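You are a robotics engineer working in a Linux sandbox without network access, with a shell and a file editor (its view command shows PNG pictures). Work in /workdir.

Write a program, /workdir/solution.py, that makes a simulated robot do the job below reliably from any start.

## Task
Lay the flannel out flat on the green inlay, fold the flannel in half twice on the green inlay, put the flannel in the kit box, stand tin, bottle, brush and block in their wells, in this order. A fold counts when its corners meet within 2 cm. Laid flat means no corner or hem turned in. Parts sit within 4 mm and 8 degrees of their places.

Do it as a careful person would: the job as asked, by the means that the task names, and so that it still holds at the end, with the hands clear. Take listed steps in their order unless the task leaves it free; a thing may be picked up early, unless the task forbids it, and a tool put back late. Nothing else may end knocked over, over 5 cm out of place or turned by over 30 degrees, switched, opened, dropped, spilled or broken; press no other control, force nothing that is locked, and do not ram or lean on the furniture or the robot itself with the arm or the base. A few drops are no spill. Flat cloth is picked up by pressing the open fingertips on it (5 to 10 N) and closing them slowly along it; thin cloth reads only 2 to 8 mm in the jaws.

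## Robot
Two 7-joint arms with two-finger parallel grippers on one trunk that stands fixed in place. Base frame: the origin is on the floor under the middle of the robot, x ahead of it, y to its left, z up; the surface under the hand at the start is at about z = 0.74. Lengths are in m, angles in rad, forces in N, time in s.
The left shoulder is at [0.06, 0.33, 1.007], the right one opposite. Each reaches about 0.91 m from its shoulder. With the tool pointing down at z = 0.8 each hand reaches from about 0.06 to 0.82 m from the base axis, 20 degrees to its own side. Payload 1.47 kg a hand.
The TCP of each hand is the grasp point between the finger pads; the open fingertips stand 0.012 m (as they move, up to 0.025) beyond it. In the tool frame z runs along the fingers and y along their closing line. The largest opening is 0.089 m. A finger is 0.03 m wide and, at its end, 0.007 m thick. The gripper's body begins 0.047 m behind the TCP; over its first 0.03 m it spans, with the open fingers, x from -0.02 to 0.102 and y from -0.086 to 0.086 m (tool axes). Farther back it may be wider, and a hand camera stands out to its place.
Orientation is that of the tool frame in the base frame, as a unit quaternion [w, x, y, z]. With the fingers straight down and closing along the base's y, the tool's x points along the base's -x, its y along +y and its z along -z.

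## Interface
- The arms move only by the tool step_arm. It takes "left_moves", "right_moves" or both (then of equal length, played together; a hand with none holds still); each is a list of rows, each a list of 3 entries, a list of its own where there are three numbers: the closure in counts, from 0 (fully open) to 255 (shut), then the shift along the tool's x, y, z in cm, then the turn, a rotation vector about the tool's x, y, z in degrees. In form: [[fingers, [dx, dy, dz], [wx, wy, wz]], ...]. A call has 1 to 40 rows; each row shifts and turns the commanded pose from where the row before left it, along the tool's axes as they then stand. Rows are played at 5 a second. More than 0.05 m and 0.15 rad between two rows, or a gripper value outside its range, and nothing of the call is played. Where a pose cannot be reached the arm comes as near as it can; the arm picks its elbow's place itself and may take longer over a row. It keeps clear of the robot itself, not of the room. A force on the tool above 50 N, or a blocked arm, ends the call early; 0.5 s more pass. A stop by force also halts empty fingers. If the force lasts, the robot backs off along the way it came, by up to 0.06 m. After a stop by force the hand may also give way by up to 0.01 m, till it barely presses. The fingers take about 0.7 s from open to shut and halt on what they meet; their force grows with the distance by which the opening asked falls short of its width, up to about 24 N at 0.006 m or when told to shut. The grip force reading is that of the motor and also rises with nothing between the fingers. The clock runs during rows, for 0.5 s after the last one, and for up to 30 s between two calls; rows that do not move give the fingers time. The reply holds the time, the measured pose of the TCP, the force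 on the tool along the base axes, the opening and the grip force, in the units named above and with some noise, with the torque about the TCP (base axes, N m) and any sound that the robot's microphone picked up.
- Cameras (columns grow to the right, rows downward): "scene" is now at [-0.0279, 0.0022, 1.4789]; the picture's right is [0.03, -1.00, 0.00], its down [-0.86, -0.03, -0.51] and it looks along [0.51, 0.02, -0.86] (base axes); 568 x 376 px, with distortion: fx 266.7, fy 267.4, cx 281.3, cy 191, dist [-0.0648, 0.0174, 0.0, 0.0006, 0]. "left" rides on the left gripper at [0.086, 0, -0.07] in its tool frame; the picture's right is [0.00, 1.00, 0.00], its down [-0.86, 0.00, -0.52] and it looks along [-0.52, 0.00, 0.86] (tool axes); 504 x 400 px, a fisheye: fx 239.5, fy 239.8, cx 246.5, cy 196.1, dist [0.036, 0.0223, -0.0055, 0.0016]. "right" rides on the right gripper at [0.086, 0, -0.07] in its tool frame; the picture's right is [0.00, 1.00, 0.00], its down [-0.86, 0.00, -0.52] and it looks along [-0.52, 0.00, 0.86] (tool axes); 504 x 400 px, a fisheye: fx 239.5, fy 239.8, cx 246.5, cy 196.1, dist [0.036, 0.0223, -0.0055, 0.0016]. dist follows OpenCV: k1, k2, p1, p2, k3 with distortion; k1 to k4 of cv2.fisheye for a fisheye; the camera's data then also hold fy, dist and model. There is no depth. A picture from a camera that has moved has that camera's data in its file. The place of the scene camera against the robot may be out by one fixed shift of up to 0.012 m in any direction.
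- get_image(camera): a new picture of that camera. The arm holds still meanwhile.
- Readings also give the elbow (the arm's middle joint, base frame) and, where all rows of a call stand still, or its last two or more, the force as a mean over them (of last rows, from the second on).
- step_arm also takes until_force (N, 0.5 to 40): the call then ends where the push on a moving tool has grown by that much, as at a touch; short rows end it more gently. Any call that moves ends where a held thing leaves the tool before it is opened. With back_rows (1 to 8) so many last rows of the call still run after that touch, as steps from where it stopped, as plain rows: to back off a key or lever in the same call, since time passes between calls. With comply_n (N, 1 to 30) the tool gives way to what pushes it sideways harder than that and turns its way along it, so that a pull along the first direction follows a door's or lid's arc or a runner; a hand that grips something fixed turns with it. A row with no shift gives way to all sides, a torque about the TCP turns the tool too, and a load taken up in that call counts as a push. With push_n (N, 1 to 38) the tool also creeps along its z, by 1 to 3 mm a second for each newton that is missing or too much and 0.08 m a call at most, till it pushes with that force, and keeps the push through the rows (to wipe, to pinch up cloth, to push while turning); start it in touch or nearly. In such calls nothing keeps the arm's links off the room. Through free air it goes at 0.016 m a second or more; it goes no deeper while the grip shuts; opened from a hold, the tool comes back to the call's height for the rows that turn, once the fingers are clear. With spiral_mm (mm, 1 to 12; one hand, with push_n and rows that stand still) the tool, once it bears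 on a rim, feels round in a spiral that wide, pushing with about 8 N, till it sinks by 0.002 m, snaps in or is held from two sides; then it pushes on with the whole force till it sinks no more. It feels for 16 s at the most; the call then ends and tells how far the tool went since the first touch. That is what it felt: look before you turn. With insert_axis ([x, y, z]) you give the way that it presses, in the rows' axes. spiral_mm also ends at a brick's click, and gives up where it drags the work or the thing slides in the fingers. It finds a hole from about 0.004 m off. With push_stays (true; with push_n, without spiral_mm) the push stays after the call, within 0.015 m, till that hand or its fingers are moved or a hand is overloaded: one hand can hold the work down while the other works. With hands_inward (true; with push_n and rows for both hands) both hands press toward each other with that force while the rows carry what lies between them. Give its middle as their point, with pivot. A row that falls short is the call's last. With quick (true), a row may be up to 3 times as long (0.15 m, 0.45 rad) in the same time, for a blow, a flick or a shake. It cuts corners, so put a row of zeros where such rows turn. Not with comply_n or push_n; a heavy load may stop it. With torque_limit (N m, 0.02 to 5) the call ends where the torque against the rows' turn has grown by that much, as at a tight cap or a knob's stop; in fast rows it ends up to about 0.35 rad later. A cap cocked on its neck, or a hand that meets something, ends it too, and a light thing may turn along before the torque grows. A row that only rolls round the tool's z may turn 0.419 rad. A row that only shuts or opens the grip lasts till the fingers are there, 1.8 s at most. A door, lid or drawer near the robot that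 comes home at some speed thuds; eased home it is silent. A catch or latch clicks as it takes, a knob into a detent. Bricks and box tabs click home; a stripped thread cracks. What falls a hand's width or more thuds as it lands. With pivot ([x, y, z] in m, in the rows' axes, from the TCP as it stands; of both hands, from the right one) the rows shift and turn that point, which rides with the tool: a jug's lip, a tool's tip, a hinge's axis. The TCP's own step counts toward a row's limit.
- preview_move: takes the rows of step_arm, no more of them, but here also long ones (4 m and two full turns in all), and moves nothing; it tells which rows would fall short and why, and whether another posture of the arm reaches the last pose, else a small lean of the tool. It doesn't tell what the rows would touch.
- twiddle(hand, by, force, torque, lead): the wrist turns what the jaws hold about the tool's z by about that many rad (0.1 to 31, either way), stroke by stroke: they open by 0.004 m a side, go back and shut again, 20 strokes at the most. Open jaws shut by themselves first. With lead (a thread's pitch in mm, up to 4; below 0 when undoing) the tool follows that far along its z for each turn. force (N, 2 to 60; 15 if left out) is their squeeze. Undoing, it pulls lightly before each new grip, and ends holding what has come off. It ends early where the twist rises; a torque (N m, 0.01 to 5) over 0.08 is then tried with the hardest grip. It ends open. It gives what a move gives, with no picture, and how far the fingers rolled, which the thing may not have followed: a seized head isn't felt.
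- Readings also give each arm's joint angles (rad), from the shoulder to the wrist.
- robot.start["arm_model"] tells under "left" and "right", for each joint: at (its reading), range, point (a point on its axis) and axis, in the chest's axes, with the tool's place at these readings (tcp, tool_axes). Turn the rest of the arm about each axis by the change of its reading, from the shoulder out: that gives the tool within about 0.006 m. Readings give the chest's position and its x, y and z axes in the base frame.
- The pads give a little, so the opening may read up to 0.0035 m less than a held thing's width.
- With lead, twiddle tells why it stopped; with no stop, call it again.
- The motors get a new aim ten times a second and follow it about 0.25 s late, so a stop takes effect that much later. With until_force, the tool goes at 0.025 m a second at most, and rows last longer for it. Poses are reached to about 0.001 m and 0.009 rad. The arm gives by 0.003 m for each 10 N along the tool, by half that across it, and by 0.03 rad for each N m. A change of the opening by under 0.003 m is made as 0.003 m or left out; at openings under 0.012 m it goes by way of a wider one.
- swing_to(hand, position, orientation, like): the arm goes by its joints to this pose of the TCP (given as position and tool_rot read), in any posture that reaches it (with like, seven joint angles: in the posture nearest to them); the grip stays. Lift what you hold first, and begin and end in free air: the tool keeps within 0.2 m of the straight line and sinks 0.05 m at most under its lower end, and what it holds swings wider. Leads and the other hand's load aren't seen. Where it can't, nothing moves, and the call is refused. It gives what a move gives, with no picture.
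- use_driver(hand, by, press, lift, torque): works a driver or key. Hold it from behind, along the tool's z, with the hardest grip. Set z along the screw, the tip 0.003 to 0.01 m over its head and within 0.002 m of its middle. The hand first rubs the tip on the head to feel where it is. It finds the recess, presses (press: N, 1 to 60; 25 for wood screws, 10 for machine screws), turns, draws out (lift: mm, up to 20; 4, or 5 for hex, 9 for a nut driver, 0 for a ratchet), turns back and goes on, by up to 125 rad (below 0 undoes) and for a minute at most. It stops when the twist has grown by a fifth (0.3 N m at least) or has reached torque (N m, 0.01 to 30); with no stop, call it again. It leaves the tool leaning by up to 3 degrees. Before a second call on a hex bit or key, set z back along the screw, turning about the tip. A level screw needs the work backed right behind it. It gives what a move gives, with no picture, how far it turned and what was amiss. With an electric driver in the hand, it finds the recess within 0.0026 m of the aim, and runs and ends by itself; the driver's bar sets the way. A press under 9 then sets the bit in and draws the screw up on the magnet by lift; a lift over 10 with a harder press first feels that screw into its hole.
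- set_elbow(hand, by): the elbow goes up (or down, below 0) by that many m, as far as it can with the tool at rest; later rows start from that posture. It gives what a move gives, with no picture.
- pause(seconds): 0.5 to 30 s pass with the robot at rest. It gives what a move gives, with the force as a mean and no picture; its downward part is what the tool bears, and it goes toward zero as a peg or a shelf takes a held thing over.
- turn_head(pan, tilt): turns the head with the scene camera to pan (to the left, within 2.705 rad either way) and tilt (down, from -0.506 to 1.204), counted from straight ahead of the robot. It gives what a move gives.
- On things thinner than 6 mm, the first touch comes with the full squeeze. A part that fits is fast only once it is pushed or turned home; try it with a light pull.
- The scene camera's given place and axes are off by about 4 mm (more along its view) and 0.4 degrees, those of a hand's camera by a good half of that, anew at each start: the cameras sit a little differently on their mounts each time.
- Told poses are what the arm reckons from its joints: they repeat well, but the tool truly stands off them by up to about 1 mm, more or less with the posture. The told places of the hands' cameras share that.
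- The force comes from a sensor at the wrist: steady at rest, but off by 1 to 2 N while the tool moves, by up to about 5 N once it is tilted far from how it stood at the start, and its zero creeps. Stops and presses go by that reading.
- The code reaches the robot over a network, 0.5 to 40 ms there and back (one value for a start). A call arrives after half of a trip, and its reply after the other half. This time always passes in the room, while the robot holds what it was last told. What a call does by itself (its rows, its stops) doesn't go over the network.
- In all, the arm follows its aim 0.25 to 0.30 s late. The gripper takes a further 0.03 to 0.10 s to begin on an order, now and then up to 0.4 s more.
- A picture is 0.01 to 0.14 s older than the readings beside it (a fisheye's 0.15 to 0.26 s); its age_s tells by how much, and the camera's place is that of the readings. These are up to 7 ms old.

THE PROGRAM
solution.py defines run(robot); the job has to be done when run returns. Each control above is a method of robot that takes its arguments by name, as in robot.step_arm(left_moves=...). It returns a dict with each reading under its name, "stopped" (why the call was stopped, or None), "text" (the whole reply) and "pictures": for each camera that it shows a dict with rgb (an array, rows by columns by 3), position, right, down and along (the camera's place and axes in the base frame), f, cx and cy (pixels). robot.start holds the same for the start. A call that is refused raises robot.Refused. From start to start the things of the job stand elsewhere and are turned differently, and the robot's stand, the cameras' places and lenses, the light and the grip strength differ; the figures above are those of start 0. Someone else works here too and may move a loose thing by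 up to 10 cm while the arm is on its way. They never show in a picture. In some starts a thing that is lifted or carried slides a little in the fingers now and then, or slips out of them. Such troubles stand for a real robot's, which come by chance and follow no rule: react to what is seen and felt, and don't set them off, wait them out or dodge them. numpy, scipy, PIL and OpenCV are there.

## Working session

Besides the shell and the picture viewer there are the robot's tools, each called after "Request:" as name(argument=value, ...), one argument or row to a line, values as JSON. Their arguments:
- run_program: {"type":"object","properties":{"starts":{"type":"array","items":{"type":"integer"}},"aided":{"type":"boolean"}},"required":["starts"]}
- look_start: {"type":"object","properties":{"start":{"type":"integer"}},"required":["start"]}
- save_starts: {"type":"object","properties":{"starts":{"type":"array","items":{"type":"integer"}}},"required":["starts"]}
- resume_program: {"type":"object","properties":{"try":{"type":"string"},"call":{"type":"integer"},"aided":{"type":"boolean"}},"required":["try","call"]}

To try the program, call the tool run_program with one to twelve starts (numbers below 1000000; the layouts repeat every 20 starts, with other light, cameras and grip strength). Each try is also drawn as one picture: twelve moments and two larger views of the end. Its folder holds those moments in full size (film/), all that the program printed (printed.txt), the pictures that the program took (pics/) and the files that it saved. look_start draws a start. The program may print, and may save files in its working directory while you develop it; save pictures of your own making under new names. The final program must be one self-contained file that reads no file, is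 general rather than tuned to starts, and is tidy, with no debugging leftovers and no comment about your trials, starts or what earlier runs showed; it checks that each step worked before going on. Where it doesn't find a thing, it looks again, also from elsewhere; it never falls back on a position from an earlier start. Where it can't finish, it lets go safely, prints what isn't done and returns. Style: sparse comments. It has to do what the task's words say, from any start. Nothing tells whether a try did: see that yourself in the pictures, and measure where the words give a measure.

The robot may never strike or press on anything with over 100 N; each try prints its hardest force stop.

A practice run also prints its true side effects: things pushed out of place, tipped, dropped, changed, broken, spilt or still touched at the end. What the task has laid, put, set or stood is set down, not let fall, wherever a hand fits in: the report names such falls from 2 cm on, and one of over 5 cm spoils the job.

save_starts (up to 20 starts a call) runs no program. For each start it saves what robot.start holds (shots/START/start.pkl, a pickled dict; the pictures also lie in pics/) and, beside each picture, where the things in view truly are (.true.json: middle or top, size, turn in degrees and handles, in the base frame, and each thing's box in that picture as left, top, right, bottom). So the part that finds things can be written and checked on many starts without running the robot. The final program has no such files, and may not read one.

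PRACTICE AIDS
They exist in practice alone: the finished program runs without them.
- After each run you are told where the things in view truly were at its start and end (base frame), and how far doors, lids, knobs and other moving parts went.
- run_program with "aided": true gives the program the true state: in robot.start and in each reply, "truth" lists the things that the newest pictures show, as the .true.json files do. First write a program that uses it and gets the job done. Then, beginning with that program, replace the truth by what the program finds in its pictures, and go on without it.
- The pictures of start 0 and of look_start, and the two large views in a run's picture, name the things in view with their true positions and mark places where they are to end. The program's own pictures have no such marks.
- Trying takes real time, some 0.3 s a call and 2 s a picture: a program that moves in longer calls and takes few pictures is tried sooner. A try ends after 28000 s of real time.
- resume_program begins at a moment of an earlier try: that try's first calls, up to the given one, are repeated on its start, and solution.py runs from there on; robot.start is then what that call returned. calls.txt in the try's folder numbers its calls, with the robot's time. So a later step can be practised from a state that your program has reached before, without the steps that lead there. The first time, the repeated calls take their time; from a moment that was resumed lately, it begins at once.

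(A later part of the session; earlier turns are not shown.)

View /tmp/a.png

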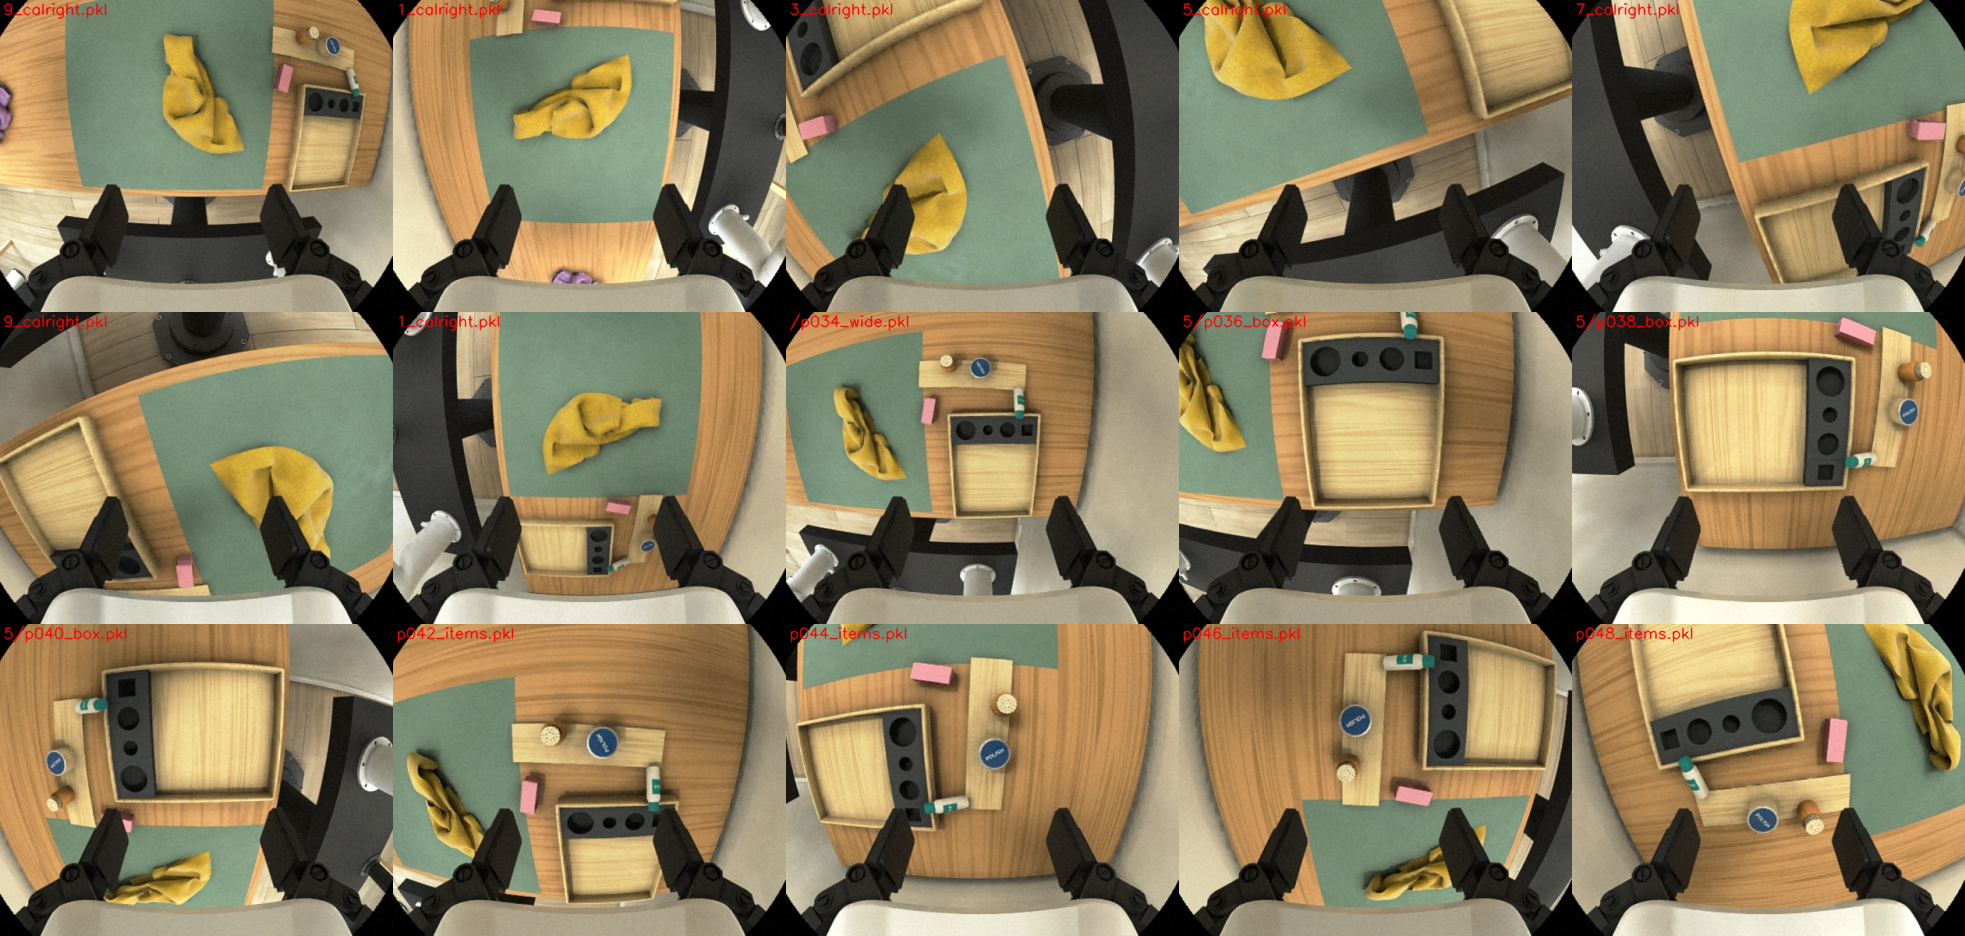

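```bash
cd /workdir; ls; ls dev runs; wc -l src/*.py dev/*.py
```

```text
__pycache__
dev
mk.sh
pics
runs
shots
show.sh
solution.py
src
start0
dev:
base.py
cam.py
dry.py
dryrun.py
e1.py
e10.py
e11.py
e12.py
e13.py
e14.py
e15.py
e16.py
e2.py
e3.py
e4.py
e5.py
e6.py
e7.py
e8.py
e9.py
harness.py
kin.py
off.py
p1.py
tools.py

runs:
002_start0
003_start0
003_start2
003_start4
003_start5
004_start0
004_start5
005_start1
005_start2
005_start3
005_start7
005_start8
005_start9
006_start0
006_start1
006_start2
006_start3
006_start4
006_start5
006_start6
006_start7
006_start8
006_start9
007_start8
008_start8
009_start8
010_start8
011_start8
012_start8
013_start8
014_start8
015_start8
016_start8
017_start8
018_start8
019_start8
020_start0
020_start1
020_start2
020_start3
020_start4
020_start5
020_start6
020_start7
020_start8
020_start9
   68 src/00_head.py
   67 src/10_cam.py
   50 src/20_kin.py
  193 src/30_rig.py
  185 src/40_table.py
   54 src/50_cloth.py
   93 dev/base.py
   54 dev/cam.py
   35 dev/dry.py
   11 dev/dryrun.py
   18 dev/e1.py
   16 dev/e10.py
   42 dev/e11.py
   46 dev/e12.py
   64 dev/e13.py
   75 dev/e14.py
   22 dev/e15.py
   14 dev/e16.py
   30 dev/e2.py
   17 dev/e3.py
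   54 dev/e4.py
   89 dev/e5.py
   39 dev/e6.py
   27 dev/e7.py
   23 dev/e8.py
   26 dev/e9.py
   47 dev/harness.py
   45 dev/kin.py
   38 dev/off.py
   20 dev/p1.py
   30 dev/tools.py
 1592 total
```

```bash
cd /workdir; cat src/00_head.py src/10_cam.py src/20_kin.py
```

```text
import cv2
import numpy as np
from scipy import ndimage, optimize
from scipy.spatial.transform import Rotation

HANDS = ('left', 'right')
SIDES = {'left': 1, 'right': -1}
EYE = np.array([0.086, 0.0, -0.07])
UP = np.array([0.0, 0.0, 1.0])


class Trouble(Exception):
    """A step could not be done."""


class Unreachable(Trouble):
    """An arm can't take a pose."""


def unit(v):
    v = np.asarray(v, float)
    return v / (np.linalg.norm(v) + 1e-12)


def norm(v):
    return float(np.linalg.norm(v))


def wrap(deg, period=360.0):
    return (deg + period / 2) % period - period / 2


def bearing(v):
    return float(np.degrees(np.arctan2(v[1], v[0])))


def toward(deg):
    return np.array([np.cos(np.radians(deg)), np.sin(np.radians(deg))])


def across(v):
    return np.array([-v[1], v[0]], float)


def at(xy, z):
    return np.array([xy[0], xy[1], z], float)


def turn(rotvec):
    return cv2.Rodrigues(np.asarray(rotvec, float))[0]


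def turn_of(R):
    return Rotation.from_matrix(R).as_rotvec()


def aim(heading, lean=(0.0, 0.0)):
    """Tool axes with the camera side toward a heading and the fingers leaning off the plumb line (degrees)."""
    tilt = turn(np.radians([lean[1], -lean[0], 0.0]))
    return tilt @ turn(UP * np.radians(heading)) @ np.diag([1.0, -1.0, -1.0])


def aim_of(R):
    z = R[:, 2]
    lean = unit(z[:2]) * np.degrees(np.arctan2(norm(z[:2]), -z[2]))
    return bearing(turn(np.radians([-lean[1], lean[0], 0.0])) @ R[:, 0]), lean


class Cam:
    """A picture with its camera's place and lens."""

    def __init__(self, pic):
        self.rgb = np.ascontiguousarray(pic['rgb'])
        self.pos = np.array(pic['position'], float)
        axes = np.array([pic['right'], pic['down'], pic['along']], float).T
        u, _, vt = np.linalg.svd(axes)
        self.rot = u @ vt
        self.told = (self.pos, self.rot)
        self.f = np.array([pic['f'], pic.get('fy', pic['f'])], float)
        self.c = np.array([pic['cx'], pic['cy']], float)
        self.k = np.zeros(5)
        dist = np.array(pic.get('dist', []), float)
        self.k[:len(dist)] = dist
        self.fisheye = pic.get('model') == 'fisheye'
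        self.h, self.w = self.rgb.shape[:2]

    def mounted(self, error):
        """Move the camera by its mount's error: a shift and a turn in the camera's own axes."""
        self.pos = self.told[0] + self.told[1] @ error[:3]
        self.rot = self.told[1] @ turn(error[3:])
        return self

    def sample(self, image, pts, fill=0.0):
        px = self.project(pts)
        return ndimage.map_coordinates(image.astype(np.float32), [px[..., 1], px[..., 0]], order=1, cval=fill)

    def project(self, pts):
        q = (np.asarray(pts, float) - self.pos) @ self.rot
        k = self.k
        if self.fisheye:
            r = np.hypot(q[..., 0], q[..., 1]) + 1e-12
            t = np.minimum(np.arctan2(r, q[..., 2]), 1.6)
            t2 = t * t
            xy = q[..., :2] * (t * (1 + t2 * (k[0] + t2 * (k[1] + t2 * (k[2] + t2 * k[3])))) / r)[..., None]
        else:
            z = np.maximum(q[..., 2], 1e-3)
            x, y = q[..., 0] / z, q[..., 1] / z
            r2 = np.minimum(x * x + y * y, 4.0)
            s = 1 + r2 * (k[0] + r2 * (k[1] + r2 * k[4]))
            xy = np.stack([x * s + 2 * k[2] * x * y + k[3] * (r2 + 2 * x * x),
                           y * s + k[2] * (r2 + 2 * y * y) + 2 * k[3] * x * y], -1)
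        return xy * self.f + self.c

    def rays(self, px):
        px = np.asarray(px, float)
        xy = (px - self.c) / self.f
        k = self.k
        if self.fisheye:
            rd = np.linalg.norm(xy, axis=-1) + 1e-12
            t = rd.copy()
            for _ in range(12):
                t2 = t * t
                t = rd / (1 + t2 * (k[0] + t2 * (k[1] + t2 * (k[2] + t2 * k[3]))))
            d = np.concatenate([xy * (np.sin(t) / rd)[..., None], np.cos(t)[..., None]], -1)
        else:
            u = cv2.undistortPoints(xy.reshape(-1, 1, 2), np.eye(3), k).reshape(xy.shape)
            d = np.concatenate([u, np.ones_like(u[..., :1])], -1)
            d /= np.linalg.norm(d, axis=-1, keepdims=True)
        return d @ self.rot.T

    def on_plane(self, px, z):
        d = self.rays(px)
        return self.pos + d * ((z - self.pos[2]) / np.minimum(d[..., 2], -1e-3))[..., None]


class Chain:
    """Forward and inverse kinematics of one arm, in the base frame."""

    def __init__(self, model, chest, chest_axes):
        A = np.array(chest_axes, float).T
        self.at = np.array(model['at'], float)
        self.lo, self.hi = np.array(model['range'], float).T
        self.point = np.array(model['point'], float) @ A.T + chest
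        self.axis = np.array(model['axis'], float) @ A.T
        self.axis /= np.linalg.norm(self.axis, axis=1)[:, None]
        self.tcp = A @ np.array(model['tcp'], float) + chest
        u, _, vt = np.linalg.svd(A @ np.array(model['tool_axes'], float).T)
        self.axes = u @ vt
        self.K = np.array([np.cross(np.eye(3), a) for a in self.axis])
        self.K2 = self.K @ self.K

    def frames(self, q):
        d = np.asarray(q) - self.at
        turns = np.eye(3) + np.sin(d)[:, None, None] * self.K + (1 - np.cos(d))[:, None, None] * self.K2
        R, t = np.eye(3), np.zeros(3)
        points, axes = np.empty((7, 3)), np.empty((7, 3))
        for i in range(7):
            points[i], axes[i] = R @ self.point[i] + t, R @ self.axis[i]
            R = R @ turns[i]
            t = points[i] - R @ self.point[i]
        return R @ self.tcp + t, R @ self.axes, points, axes

    def allows(self, q, margin=0.04):
        return bool(np.all(q > self.lo + margin) and np.all(q < self.hi - margin) and q[3] > 0.55)

    def error(self, q, p, R):
        tcp, rot, points, axes = self.frames(q)
        J = np.vstack([np.cross(axes, tcp - points).T, axes.T])
        return np.concatenate([p - tcp, cv2.Rodrigues(R @ rot.T)[0].ravel()]), J

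    def solve(self, p, R, q, lean=None, rounds=40):
        """Joint angles near q for a pose, with the third joint drawn to lean; None if out of reach."""
        q = np.array(q, float)
        for _ in range(rounds):
            e, J = self.error(q, p, R)
            if lean is not None:
                e = np.append(e, 0.1 * (lean - q[2]))
                J = np.vstack([J, 0.1 * np.eye(7)[2]])
            if np.abs(e).max() < 2e-4:
                return q
            step = J.T @ np.linalg.solve(J @ J.T + 1e-5 * np.eye(len(e)), e)
            q += step * min(1, 0.4 / np.abs(step).max())
        return None
```

```bash
cd /workdir; cat src/30_rig.py
```

```text
OPENINGS = [0.0, 0.0056, 0.0121, 0.0187, 0.0328, 0.0468, 0.068, 0.0887]
COUNTS = [255, 240, 220, 200, 160, 120, 60, 0]


# Balls that wrap a gripper and its camera: x, y, z in the tool's axes, and radius.
HAND_BALLS = np.array([
    [0, 0.01, 0.005, 0.02], [0, -0.01, 0.005, 0.02], [0, 0.03, -0.055, 0.027], [0, -0.03, -0.055, 0.027],
    [0, 0.018, -0.1, 0.037], [0, -0.018, -0.1, 0.037], [0, 0, -0.16, 0.048], [0, 0, -0.205, 0.045],
    [0, 0, -0.255, 0.047], [-0.04, 0, -0.1, 0.026], [0.097, 0, -0.085, 0.023], [0.06, 0, -0.11, 0.016]])


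def counts(width):
    return int(round(np.interp(width, OPENINGS, COUNTS)))


class Rig:
    """The two arms and the cameras, commanded in the base frame."""

    def __init__(self, robot):
        self.robot = robot
        self.now = robot.start
        chest = np.array(self.now['chest position'], float)
        self.chain = {h: Chain(self.now['arm_model'][h], chest, self.now['chest axes']) for h in HANDS}
        self.wall = -np.inf
        self.opening = {h: self.width(h) if self.width(h) > 0.009 else 0.0 for h in HANDS}

    def call(self, name, **args):
        reply = getattr(self.robot, name)(**args)
        if 'left_position' in reply:
            self.now = reply
        return reply

    def look(self, camera):
        return Cam(self.call('get_image', camera=camera)['pictures'][camera])

    def place(self, hand):
        return np.array(self.now[hand + '_position'], float)

    def axes(self, hand):
        w, x, y, z = self.now[hand + '_tool_rot']
        return Rotation.from_quat([x, y, z, w]).as_matrix()

    def joints(self, hand):
        return np.array(self.now[hand + '_joint angles'], float)

    def width(self, hand):
        return float(self.now[hand + '_gripper_width'])

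    def force(self, hand):
        return np.array(self.now.get(hand + '_mean force', self.now[hand + '_force']), float)

    def azimuth(self, hand, p):
        return bearing(p[:2] - self.chain[hand].point[0][:2])

    def posture(self, hand, p, R):
        """Joint angles for a pose with the elbow upright; None if out of reach."""
        chain = self.chain[hand]
        side = chain.axis[0][2]
        az = self.azimuth(hand, p - 0.15 * R[:, 2])
        roll = np.radians(wrap(aim_of(R)[0] - az))
        q = chain.solve(p, R, [side * np.radians(az), 0.2, 0, 1.9, 0, 1.0, -side * roll], lean=0.0)
        if q is None:
            return None
        q[[4, 6]] = wrap(q[[4, 6]], 2 * np.pi)
        return q if chain.allows(q) else None

    def comfortable(self, hand, p, R):
        q = self.posture(hand, p, R)
        return q is not None and q[3] > 0.75 and self.chain[hand].frames(q)[2][3][1] > self.wall + 0.135

    def reach(self, hand, place, heading, lean=(0.0, 0.0), along=None):
        """The pose place(axes) with no more added lean (outward, or only along a line) than the arm needs."""
        out = toward(self.azimuth(hand, place(aim(heading, lean))))
        if along is not None:
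            out = along * np.sign(along @ out)
        for more in sorted(range(-30, 46, 3), key=abs):
            R = aim(heading, lean + more * out)
            if self.comfortable(hand, place(R), R):
                return place(R), R
        raise Unreachable

    def swing(self, hand, p, R):
        q = self.posture(hand, p, R)
        if q is None:
            return False
        x, y, z, w = Rotation.from_matrix(R).as_quat()
        try:
            reply = self.call('swing_to', hand=hand, position=[float(v) for v in p],
                              orientation=[w, x, y, z], like=q.tolist())
        except self.robot.Refused:
            return False
        return not reply['stopped']

    def balls(self, hand, q, opening):
        tcp, R, points, axes = self.chain[hand].frames(q)
        local = HAND_BALLS[:, :3].copy()
        local[:4, 1] += np.sign(local[:4, 1]) * opening * np.array([0.45, 0.45, 0.35, 0.35])
        elbow, wrist = points[3], points[5]
        bend = wrist + axes[4] * (axes[4] @ (elbow - wrist))
        fore, yoke = bend - wrist, wrist - 0.055 * axes[5]
        limb = [wrist, yoke, yoke + 0.2 * fore, wrist + 0.45 * fore, wrist + 0.7 * fore, bend, elbow]
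        return np.vstack([tcp + local @ R.T, limb]), np.r_[HAND_BALLS[:, 3], 0.05, 0.047, 0.042, 0.058, 0.058, 0.07, 0.11]

    def room(self, q, opening):
        """The least gap between the two arms, or from an arm to the wall."""
        (a, ra), (b, rb) = (self.balls(h, q[h], opening[h]) for h in HANDS)
        between = np.min(np.linalg.norm(a[:, None] - b, axis=-1) - ra[:, None] - rb)
        return min(between, np.min(b[:, 1] - rb) - self.wall)

    def rehearse(self, poses, q=None):
        """Follow poses in thought as the arm would; gives the least gap (-1 if it can't) and the last joints."""
        q = dict(q or {h: self.joints(h) for h in HANDS})
        opening, gap = dict(self.opening), np.inf
        for stage in zip(*poses.values()):
            for hand, (p, R, width) in zip(poses, stage):
                q[hand], opening[hand] = self.chain[hand].solve(p, R, q[hand], rounds=10), width
                if q[hand] is None or not self.chain[hand].allows(q[hand]):
                    return -1.0, None
            gap = min(gap, self.room(q, opening))
        return gap, q

    def route(self, ways, step=0.045, rate=0.12, start=None):
        """Rows' poses through each hand's waypoints (place, axes[, opening]); None keeps the value."""
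        state = dict(start or {h: (self.place(h), self.axes(h), self.opening[h]) for h in ways})
        poses = {h: [] for h in ways}
        for stage in zip(*ways.values()):
            legs, rows = {}, 1
            for hand, point in zip(ways, stage):
                p0, R0, w0 = state[hand]
                p1, R1, w1 = [old if new is None else new for new, old in zip((*point, None), state[hand])]
                (h0, l0), (h1, l1) = aim_of(R0), aim_of(R1)
                a0, a1 = self.azimuth(hand, p0), self.azimuth(hand, p1)
                spin = wrap(h1 - h0)
                if max(norm(l0), norm(l1)) < 40 and abs(spin) > 12:
                    spin = a1 + wrap(h1 - a1) - a0 - wrap(h0 - a0)  # never through the wrist's end stop
                swept = np.radians(np.hypot(spin, norm(l1 - l0)))
                rows = max(rows, int(np.ceil(norm(p1 - p0) / step)), int(np.ceil(swept / rate)))
                legs[hand] = (p0, p1 - p0, h0, spin, l0, l1 - l0, w0, w1 - w0)
                state[hand] = (np.asarray(p1, float), R1, w1)
            for hand, (p0, dp, h0, dh, l0, dl, w0, dw) in legs.items():
                poses[hand] += [(p0 + u * dp, aim(h0 + u * dh, l0 + u * dl), w0 + u * dw)
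                                for u in np.arange(1, rows + 1) / rows]
        return poses

    def play(self, poses, **options):
        rows = {}
        for hand, path in poses.items():
            p, R = self.place(hand), self.axes(hand)
            rows[hand] = []
            for q, S, width in path:
                rows[hand].append([counts(width), np.round(R.T @ (q - p) * 100, 4).tolist(),
                                   np.round(np.degrees(turn_of(R.T @ S)), 4).tolist()])
                p, R = q, S
        for i in range(0, max(map(len, rows.values())), 40):
            reply = self.call('step_arm', **{h + '_moves': r[i:i + 40] for h, r in rows.items()}, **options)
            for hand, path in poses.items():
                self.opening[hand] = path[min(i + 39, len(path) - 1)][2]
            if reply['stopped']:
                return reply['stopped']
        return None

    def move(self, ways, step=0.045, rate=0.12, rest=0, **options):
        poses = self.route(ways, step, rate)
        return self.play({h: path + path[-1:] * rest for h, path in poses.items()}, **options)

    def fly(self, ways):
        """Free moves of empty hands: along the waypoints if the arms can, else by the joints to the last one."""
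        poses = self.route(ways, 0.09, 0.26)
        gap, q = self.rehearse(poses)
        if gap > 0.004 and all(abs(q[h][2]) < 0.7 for h in ways):
            self.play({h: path + path[-1:] * 2 for h, path in poses.items()}, quick=True)
        if not self.arrived(poses):
            for hand in list(ways) * 2:
                if not self.arrived({hand: poses[hand]}):
                    self.swing(hand, *poses[hand][-1][:2])
            widths = {h: path[-1][2] for h, path in poses.items() if counts(path[-1][2]) != counts(self.opening[h])}
            if widths:
                self.grip(widths)
        return self.arrived(poses)

    def arrived(self, poses, slack=0.012):
        return all(norm(self.place(h) - path[-1][0]) < slack and norm(turn_of(self.axes(h).T @ path[-1][1])) < 0.06
                   for h, path in poses.items())

    def grip(self, widths, rows=1, rest=0, **options):
        moves = {}
        for hand, width in widths.items():
            ramp = list(np.linspace(self.opening[hand], width, rows + 1)[1:]) + [width] * rest
            moves[hand + '_moves'] = [[counts(w), [0, 0, 0], [0, 0, 0]] for w in ramp]
            self.opening[hand] = width
        return self.call('step_arm', **moves, **options)['stopped']
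```

```bash
cd /workdir; cat src/40_table.py src/50_cloth.py
```

```text
class Grid:
    """A plan view of the table: cell (i, j) lies at origin + cell * (i, j)."""

    def __init__(self, low, high, cell):
        self.origin, self.cell = np.array(low[:2], float), cell
        self.shape = tuple(np.ceil((np.array(high[:2]) - self.origin) / cell).astype(int))
        self.xy = self.world(np.stack(np.indices(self.shape), -1))

    def world(self, ij):
        return self.origin + self.cell * np.asarray(ij, float)

    def index(self, xy):
        return (np.asarray(xy)[..., :2] - self.origin) / self.cell

    def warp(self, cam, image, z, fill=0.0):
        px = cam.project(np.dstack([self.xy, np.full(self.shape, z)])).astype(np.float32)
        return cv2.remap(image.astype(np.float32), px[..., 0], px[..., 1], cv2.INTER_LINEAR,
                         borderMode=cv2.BORDER_CONSTANT, borderValue=(fill,) * 4)

    def read(self, plan, xy):
        ij = self.index(xy)
        return ndimage.map_coordinates(plan.astype(np.float32), np.moveaxis(ij, -1, 0), order=1)

    def outline(self, mask):
        found, _ = cv2.findContours(mask.astype(np.uint8), cv2.RETR_EXTERNAL, cv2.CHAIN_APPROX_NONE)
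        return self.world(max(found, key=cv2.contourArea)[:, 0, ::-1])


def disc(radius):
    r = int(np.ceil(radius))
    return (np.hypot(*np.mgrid[-r:r + 1, -r:r + 1]) <= radius + 0.01).astype(np.uint8)


def grow(mask, radius):
    return cv2.dilate(mask.astype(np.uint8), disc(radius)) > 0


def shrink(mask, radius):
    return cv2.erode(mask.astype(np.uint8), disc(radius)) > 0


def largest(mask):
    labels, n = ndimage.label(mask)
    if n == 0:
        return mask
    return labels == 1 + np.argmax(np.bincount(labels.ravel())[1:])


def tints(cam, balance=(0.0, 0.0), blur=0.7):
    """Per pixel: log red/green and log blue/green less a camera's cast, and the brightness."""
    rgb = cv2.GaussianBlur(cam.rgb.astype(np.float32), (0, 0), blur)
    logs = np.log(rgb + 4)
    return logs[..., 0] - logs[..., 1] - balance[0], logs[..., 2] - logs[..., 1] - balance[1], rgb.max(-1)


def own_gripper(cam, opening):
    """The pixels of a hand camera that its gripper or the lens' rim may cover."""
    rows, cols = np.indices((cam.h, cam.w))
    hidden = np.hypot(cols - cam.c[0], rows - cam.c[1]) > 1.1 * cam.f[0]
    if not cam.fisheye:
        return np.zeros_like(hidden)
    half = 0.5 * opening / 0.0887
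    side = np.abs(cols - cam.c[0])
    below = rows - cam.c[1]
    finger = (below > 12 + 25 * half) & (side > 165 * half - 14) & (side < 185 * half + 26 + 0.9 * (below - 20))
    return hidden | finger | (below > 118)


class Table:
    """The table top with the green inlay, and each camera's colour cast measured on the inlay."""

    def __init__(self, rig):
        self.rig = rig
        self.z = 0.74
        self.balance = {}
        self.mount = {}

    def weigh(self, cam, camera):
        red, blue, value = tints(cam, blur=2.0)
        usable = (value > 50) & ~cam.hidden
        if camera in HANDS:
            xy = cam.on_plane(np.moveaxis(np.indices((cam.h, cam.w))[::-1], 0, -1), self.z)[..., :2]
            usable &= np.all((xy > self.low) & (xy < self.high), -1)
        if usable.sum() > 3000:
            green = largest(usable & (red < np.percentile(red[usable], 2) + 0.06))
            self.balance[camera] = (float(np.median(red[green])), float(np.median(blue[green])))

    def read(self, cam, camera):
        cam.mounted(self.mount.get(camera, np.zeros(6)))
        cam.hidden = own_gripper(cam, self.rig.width(camera) if camera in HANDS else 0.0)
        if camera not in self.balance:
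            self.weigh(cam, camera)
        cam.cast = self.balance.get(camera, self.balance['scene'])
        cam.red, cam.blue, cam.value = tints(cam, cam.cast)
        return cam

    def look(self, camera):
        return self.read(self.rig.look(camera), camera)

    def vantage(self, hand, xy, height, heading, lean=13.0):
        """The pose that puts a hand's camera at a height over a place."""
        eye = at(xy + 0.1 * height * toward(heading), self.z + height)
        return self.rig.reach(hand, lambda R: eye - R @ EYE, heading, lean * toward(heading))

    def parking(self, hand):
        side = SIDES[hand]
        p = at((max(self.mid[0] - 0.1, 0.4), self.mid[1] + side * 0.31), self.z + 0.25)
        return self.rig.reach(hand, lambda R: p, side * 30.0)

    def park(self, *hands):
        return self.rig.fly({h: [(*self.parking(h), 0.04)] for h in hands or HANDS})

    def view(self, hand, xy, height, heading, lean=13.0, opening=0.0887):
        """A picture of a place from a hand's camera, or None if the hand can't get there."""
        try:
            pose = self.vantage(hand, xy, height, heading, lean)
        except Unreachable:
            return None
        return self.look(hand) if self.rig.fly({hand: [(*pose, opening)]}) else None

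    def survey(self, cam):
        """Find the inlay and the table's right end, where the wall stands, in a scene picture."""
        grid = Grid((0.1, -1.0), (1.2, 0.8), 0.004)
        green = grid.warp(cam, (np.abs(cam.red) < 0.09) & (np.abs(cam.blue) < 0.1) & (cam.value > 40), self.z) > 0.5
        green = largest(grow(shrink(green, 2), 2))
        if green.sum() * grid.cell ** 2 < 0.08:
            return False
        points = grid.xy[green]
        low, high = points.min(0), points.max(0)
        if np.any(high - low < 0.42) or np.any(high - low > 0.56):
            return False
        self.low, self.high, self.mid = low, high, (low + high) / 2
        wood = grid.warp(cam, (cam.red > 0.33) & (cam.blue < -0.18), self.z) > 0.5
        wood = shrink(wood, 2) & (np.abs(grid.xy[..., 0] - self.mid[0]) < 0.26)
        self.rig.wall = float(np.percentile(grid.xy[wood][:, 1], 0.2)) - 0.02
        self.grid = Grid(self.low - (0.06, 0.10), self.high + (0.12, 0.22), 0.002)
        return True

    def border(self, cam):
        """Pixels on the inlay's border, and the side that each lies on: near, right, far, left."""
        offsets = np.arange(-0.02, 0.0201, 0.0005)
        rgb = (cam.rgb / 255.0) ** 2.2
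        warmth = rgb[..., 0] - rgb[..., 1] * np.exp(2.2 * cam.cast[0])
        pixels, sides = [], []
        for side in range(4):
            axis, out = side % 2, np.eye(3)[side % 2] * (1 if side > 1 else -1)
            run = np.arange(self.low[1 - axis] + 0.02, self.high[1 - axis] - 0.02, 0.006)
            spots = np.full((len(run), 3), self.z)
            spots[:, axis], spots[:, 1 - axis] = (self.high if side > 1 else self.low)[axis], run
            lines = spots[:, None] + offsets[:, None] * out
            red, warm = cam.sample(cam.red, lines), cam.sample(warmth, lines)
            hidden = cam.sample(cam.hidden, lines, 1.0).max(1) > 0
            for line, tint, level in zip(lines[~hidden], red[~hidden], warm[~hidden]):
                i = int(np.argmax(tint > 0.22))
                if 14 <= i < len(offsets) - 16 and np.abs(tint[i - 14:i - 8]).max() < 0.1 and tint[i + 8:i + 16].min() > 0.34:
                    low, high = level[i - 12:i - 8].mean(), level[i + 8:i + 12].mean()
                    share = np.clip((level[i - 8:i + 9] - low) / (high - low), -0.1, 1.1)
                    pixels.append(cam.project(line[i + 8] - out * 0.0005 * (share.sum() - 0.5)))
                    sides.append(side)
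        return np.reshape(pixels, (-1, 2)), np.array(sides, int)

    def fit_mount(self, hand, cams):
        """The mount error under which the inlay's border comes out as one rectangle in all pictures."""
        seen = [(cam, *self.border(cam)) for cam in cams]
        seen = [(cam, cam.rays(px) @ cam.rot, sides) for cam, px, sides in seen if len(sides) > 10]
        if len(seen) < 4:
            return
        scale = np.r_[[0.002] * 3, [0.004] * 3]

        def misfit(v):
            parts = [v[:6]]
            for cam, rays, sides in seen:
                cam.mounted(v[:6] * scale)
                d = rays @ cam.rot.T
                distance = (self.z - cam.pos[2]) / d[:, 2]
                xy = ((cam.pos + d * distance[:, None])[:, :2] - self.mid) @ turn(UP * v[10])[:2, :2]
                off = xy[np.arange(len(sides)), sides % 2] - v[6:10][sides]
                parts.append(off * -d[:, 2] / (0.002 * distance + 0.0004))
            return np.concatenate(parts)

        guess = np.r_[np.zeros(6), self.low - self.mid, self.high - self.mid, 0.0]
        self.fit = optimize.least_squares(misfit, guess, loss='soft_l1')
        self.mount[hand] = self.fit.x[:6] * scale


SIDE = 0.30
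TIP = 0.025


class Shape:
    """The flannel's silhouette on the table, with its pointed places."""

    def __init__(self, grid, mask):
        self.grid, self.mask = grid, mask
        self.area = mask.sum() * grid.cell ** 2
        self.mid = grid.xy[mask].mean(0)
        line = ndimage.gaussian_filter1d(grid.outline(mask), 1.0, axis=0, mode='wrap')
        if np.sum(line[:, 0] * np.roll(line[:, 1], -1) - line[:, 1] * np.roll(line[:, 0], -1)) < 0:
            line = line[::-1]
        arc = np.r_[0, np.cumsum(np.linalg.norm(np.diff(line, axis=0, append=line[:1]), axis=1))]
        even = np.arange(0, arc[-1], 0.002)
        self.line = np.stack([np.interp(even, arc, np.r_[c, c[0]]) for c in line.T], -1)

    def cover(self, xy, radius):
        offsets = self.grid.cell * (np.argwhere(disc(radius / self.grid.cell)) - np.ceil(radius / self.grid.cell))
        return float(self.grid.read(self.mask, xy + offsets).mean())

    def tips(self, widest=140):
        """Convex vertices as (place, inward direction, angle)."""
        a, b = np.roll(self.line, 11, 0) - self.line, np.roll(self.line, -11, 0) - self.line
        angle = np.degrees(np.arctan2(b[:, 0] * a[:, 1] - b[:, 1] * a[:, 0], np.sum(a * b, 1))) % 360
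        peaks = np.flatnonzero((angle == ndimage.minimum_filter1d(angle, 19, mode='wrap')) & (angle < widest))
        return [(self.line[i], unit(unit(a[i]) + unit(b[i])), angle[i]) for i in peaks]

    def pinch_near(self, xy, closing, opening, share=0.6):
        """The pinch nearest to a place at which both fingertips stand on cloth."""
        steps = np.arange(-0.06, 0.0601, 0.002)
        spots = xy + np.stack(np.meshgrid(steps, steps), -1).reshape(-1, 2)
        pad = np.array([u * across(closing) + v * closing for u in np.linspace(-0.014, 0.014, 8) for v in (-0.002, 0.002)])
        stand = [self.grid.read(self.mask, spots[:, None] + pad + s * (opening / 2 + 0.003) * closing).mean(1)
                 for s in (-1, 1)]
        cost = np.linalg.norm(spots - xy, axis=1) + 0.3 * np.maximum(share - np.minimum(*stand), 0)
        return spots[np.argmin(cost)]


def cloth_plan(table, cam):
    """Plan views of where a picture shows the flannel, and of where it can tell."""
    grid = table.grid
    sure = (cam.blue < -0.52) & (cam.red > 0.2) & (cam.red < 0.56) & (cam.value > 25) & ~cam.hidden
    likely = (cam.red > 0.19) & (cam.blue < -0.2) & (cam.value > 12)
    sure = grid.warp(cam, sure, table.z) > 0.5
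    likely = grid.warp(cam, likely, table.z) > 0.5
    on_inlay = np.all((grid.xy > table.low + 0.02) & (grid.xy < table.high - 0.02), -1)
    sure = largest(grow(shrink(sure, 1), 2)) & sure
    mask = sure | (likely & on_inlay & grow(sure, 5))
    mask = ndimage.binary_fill_holes(shrink(grow(mask, 1.5), 1.5))
    return largest(mask), grid.warp(cam, cam.hidden, table.z, 1.0) < 0.5
```

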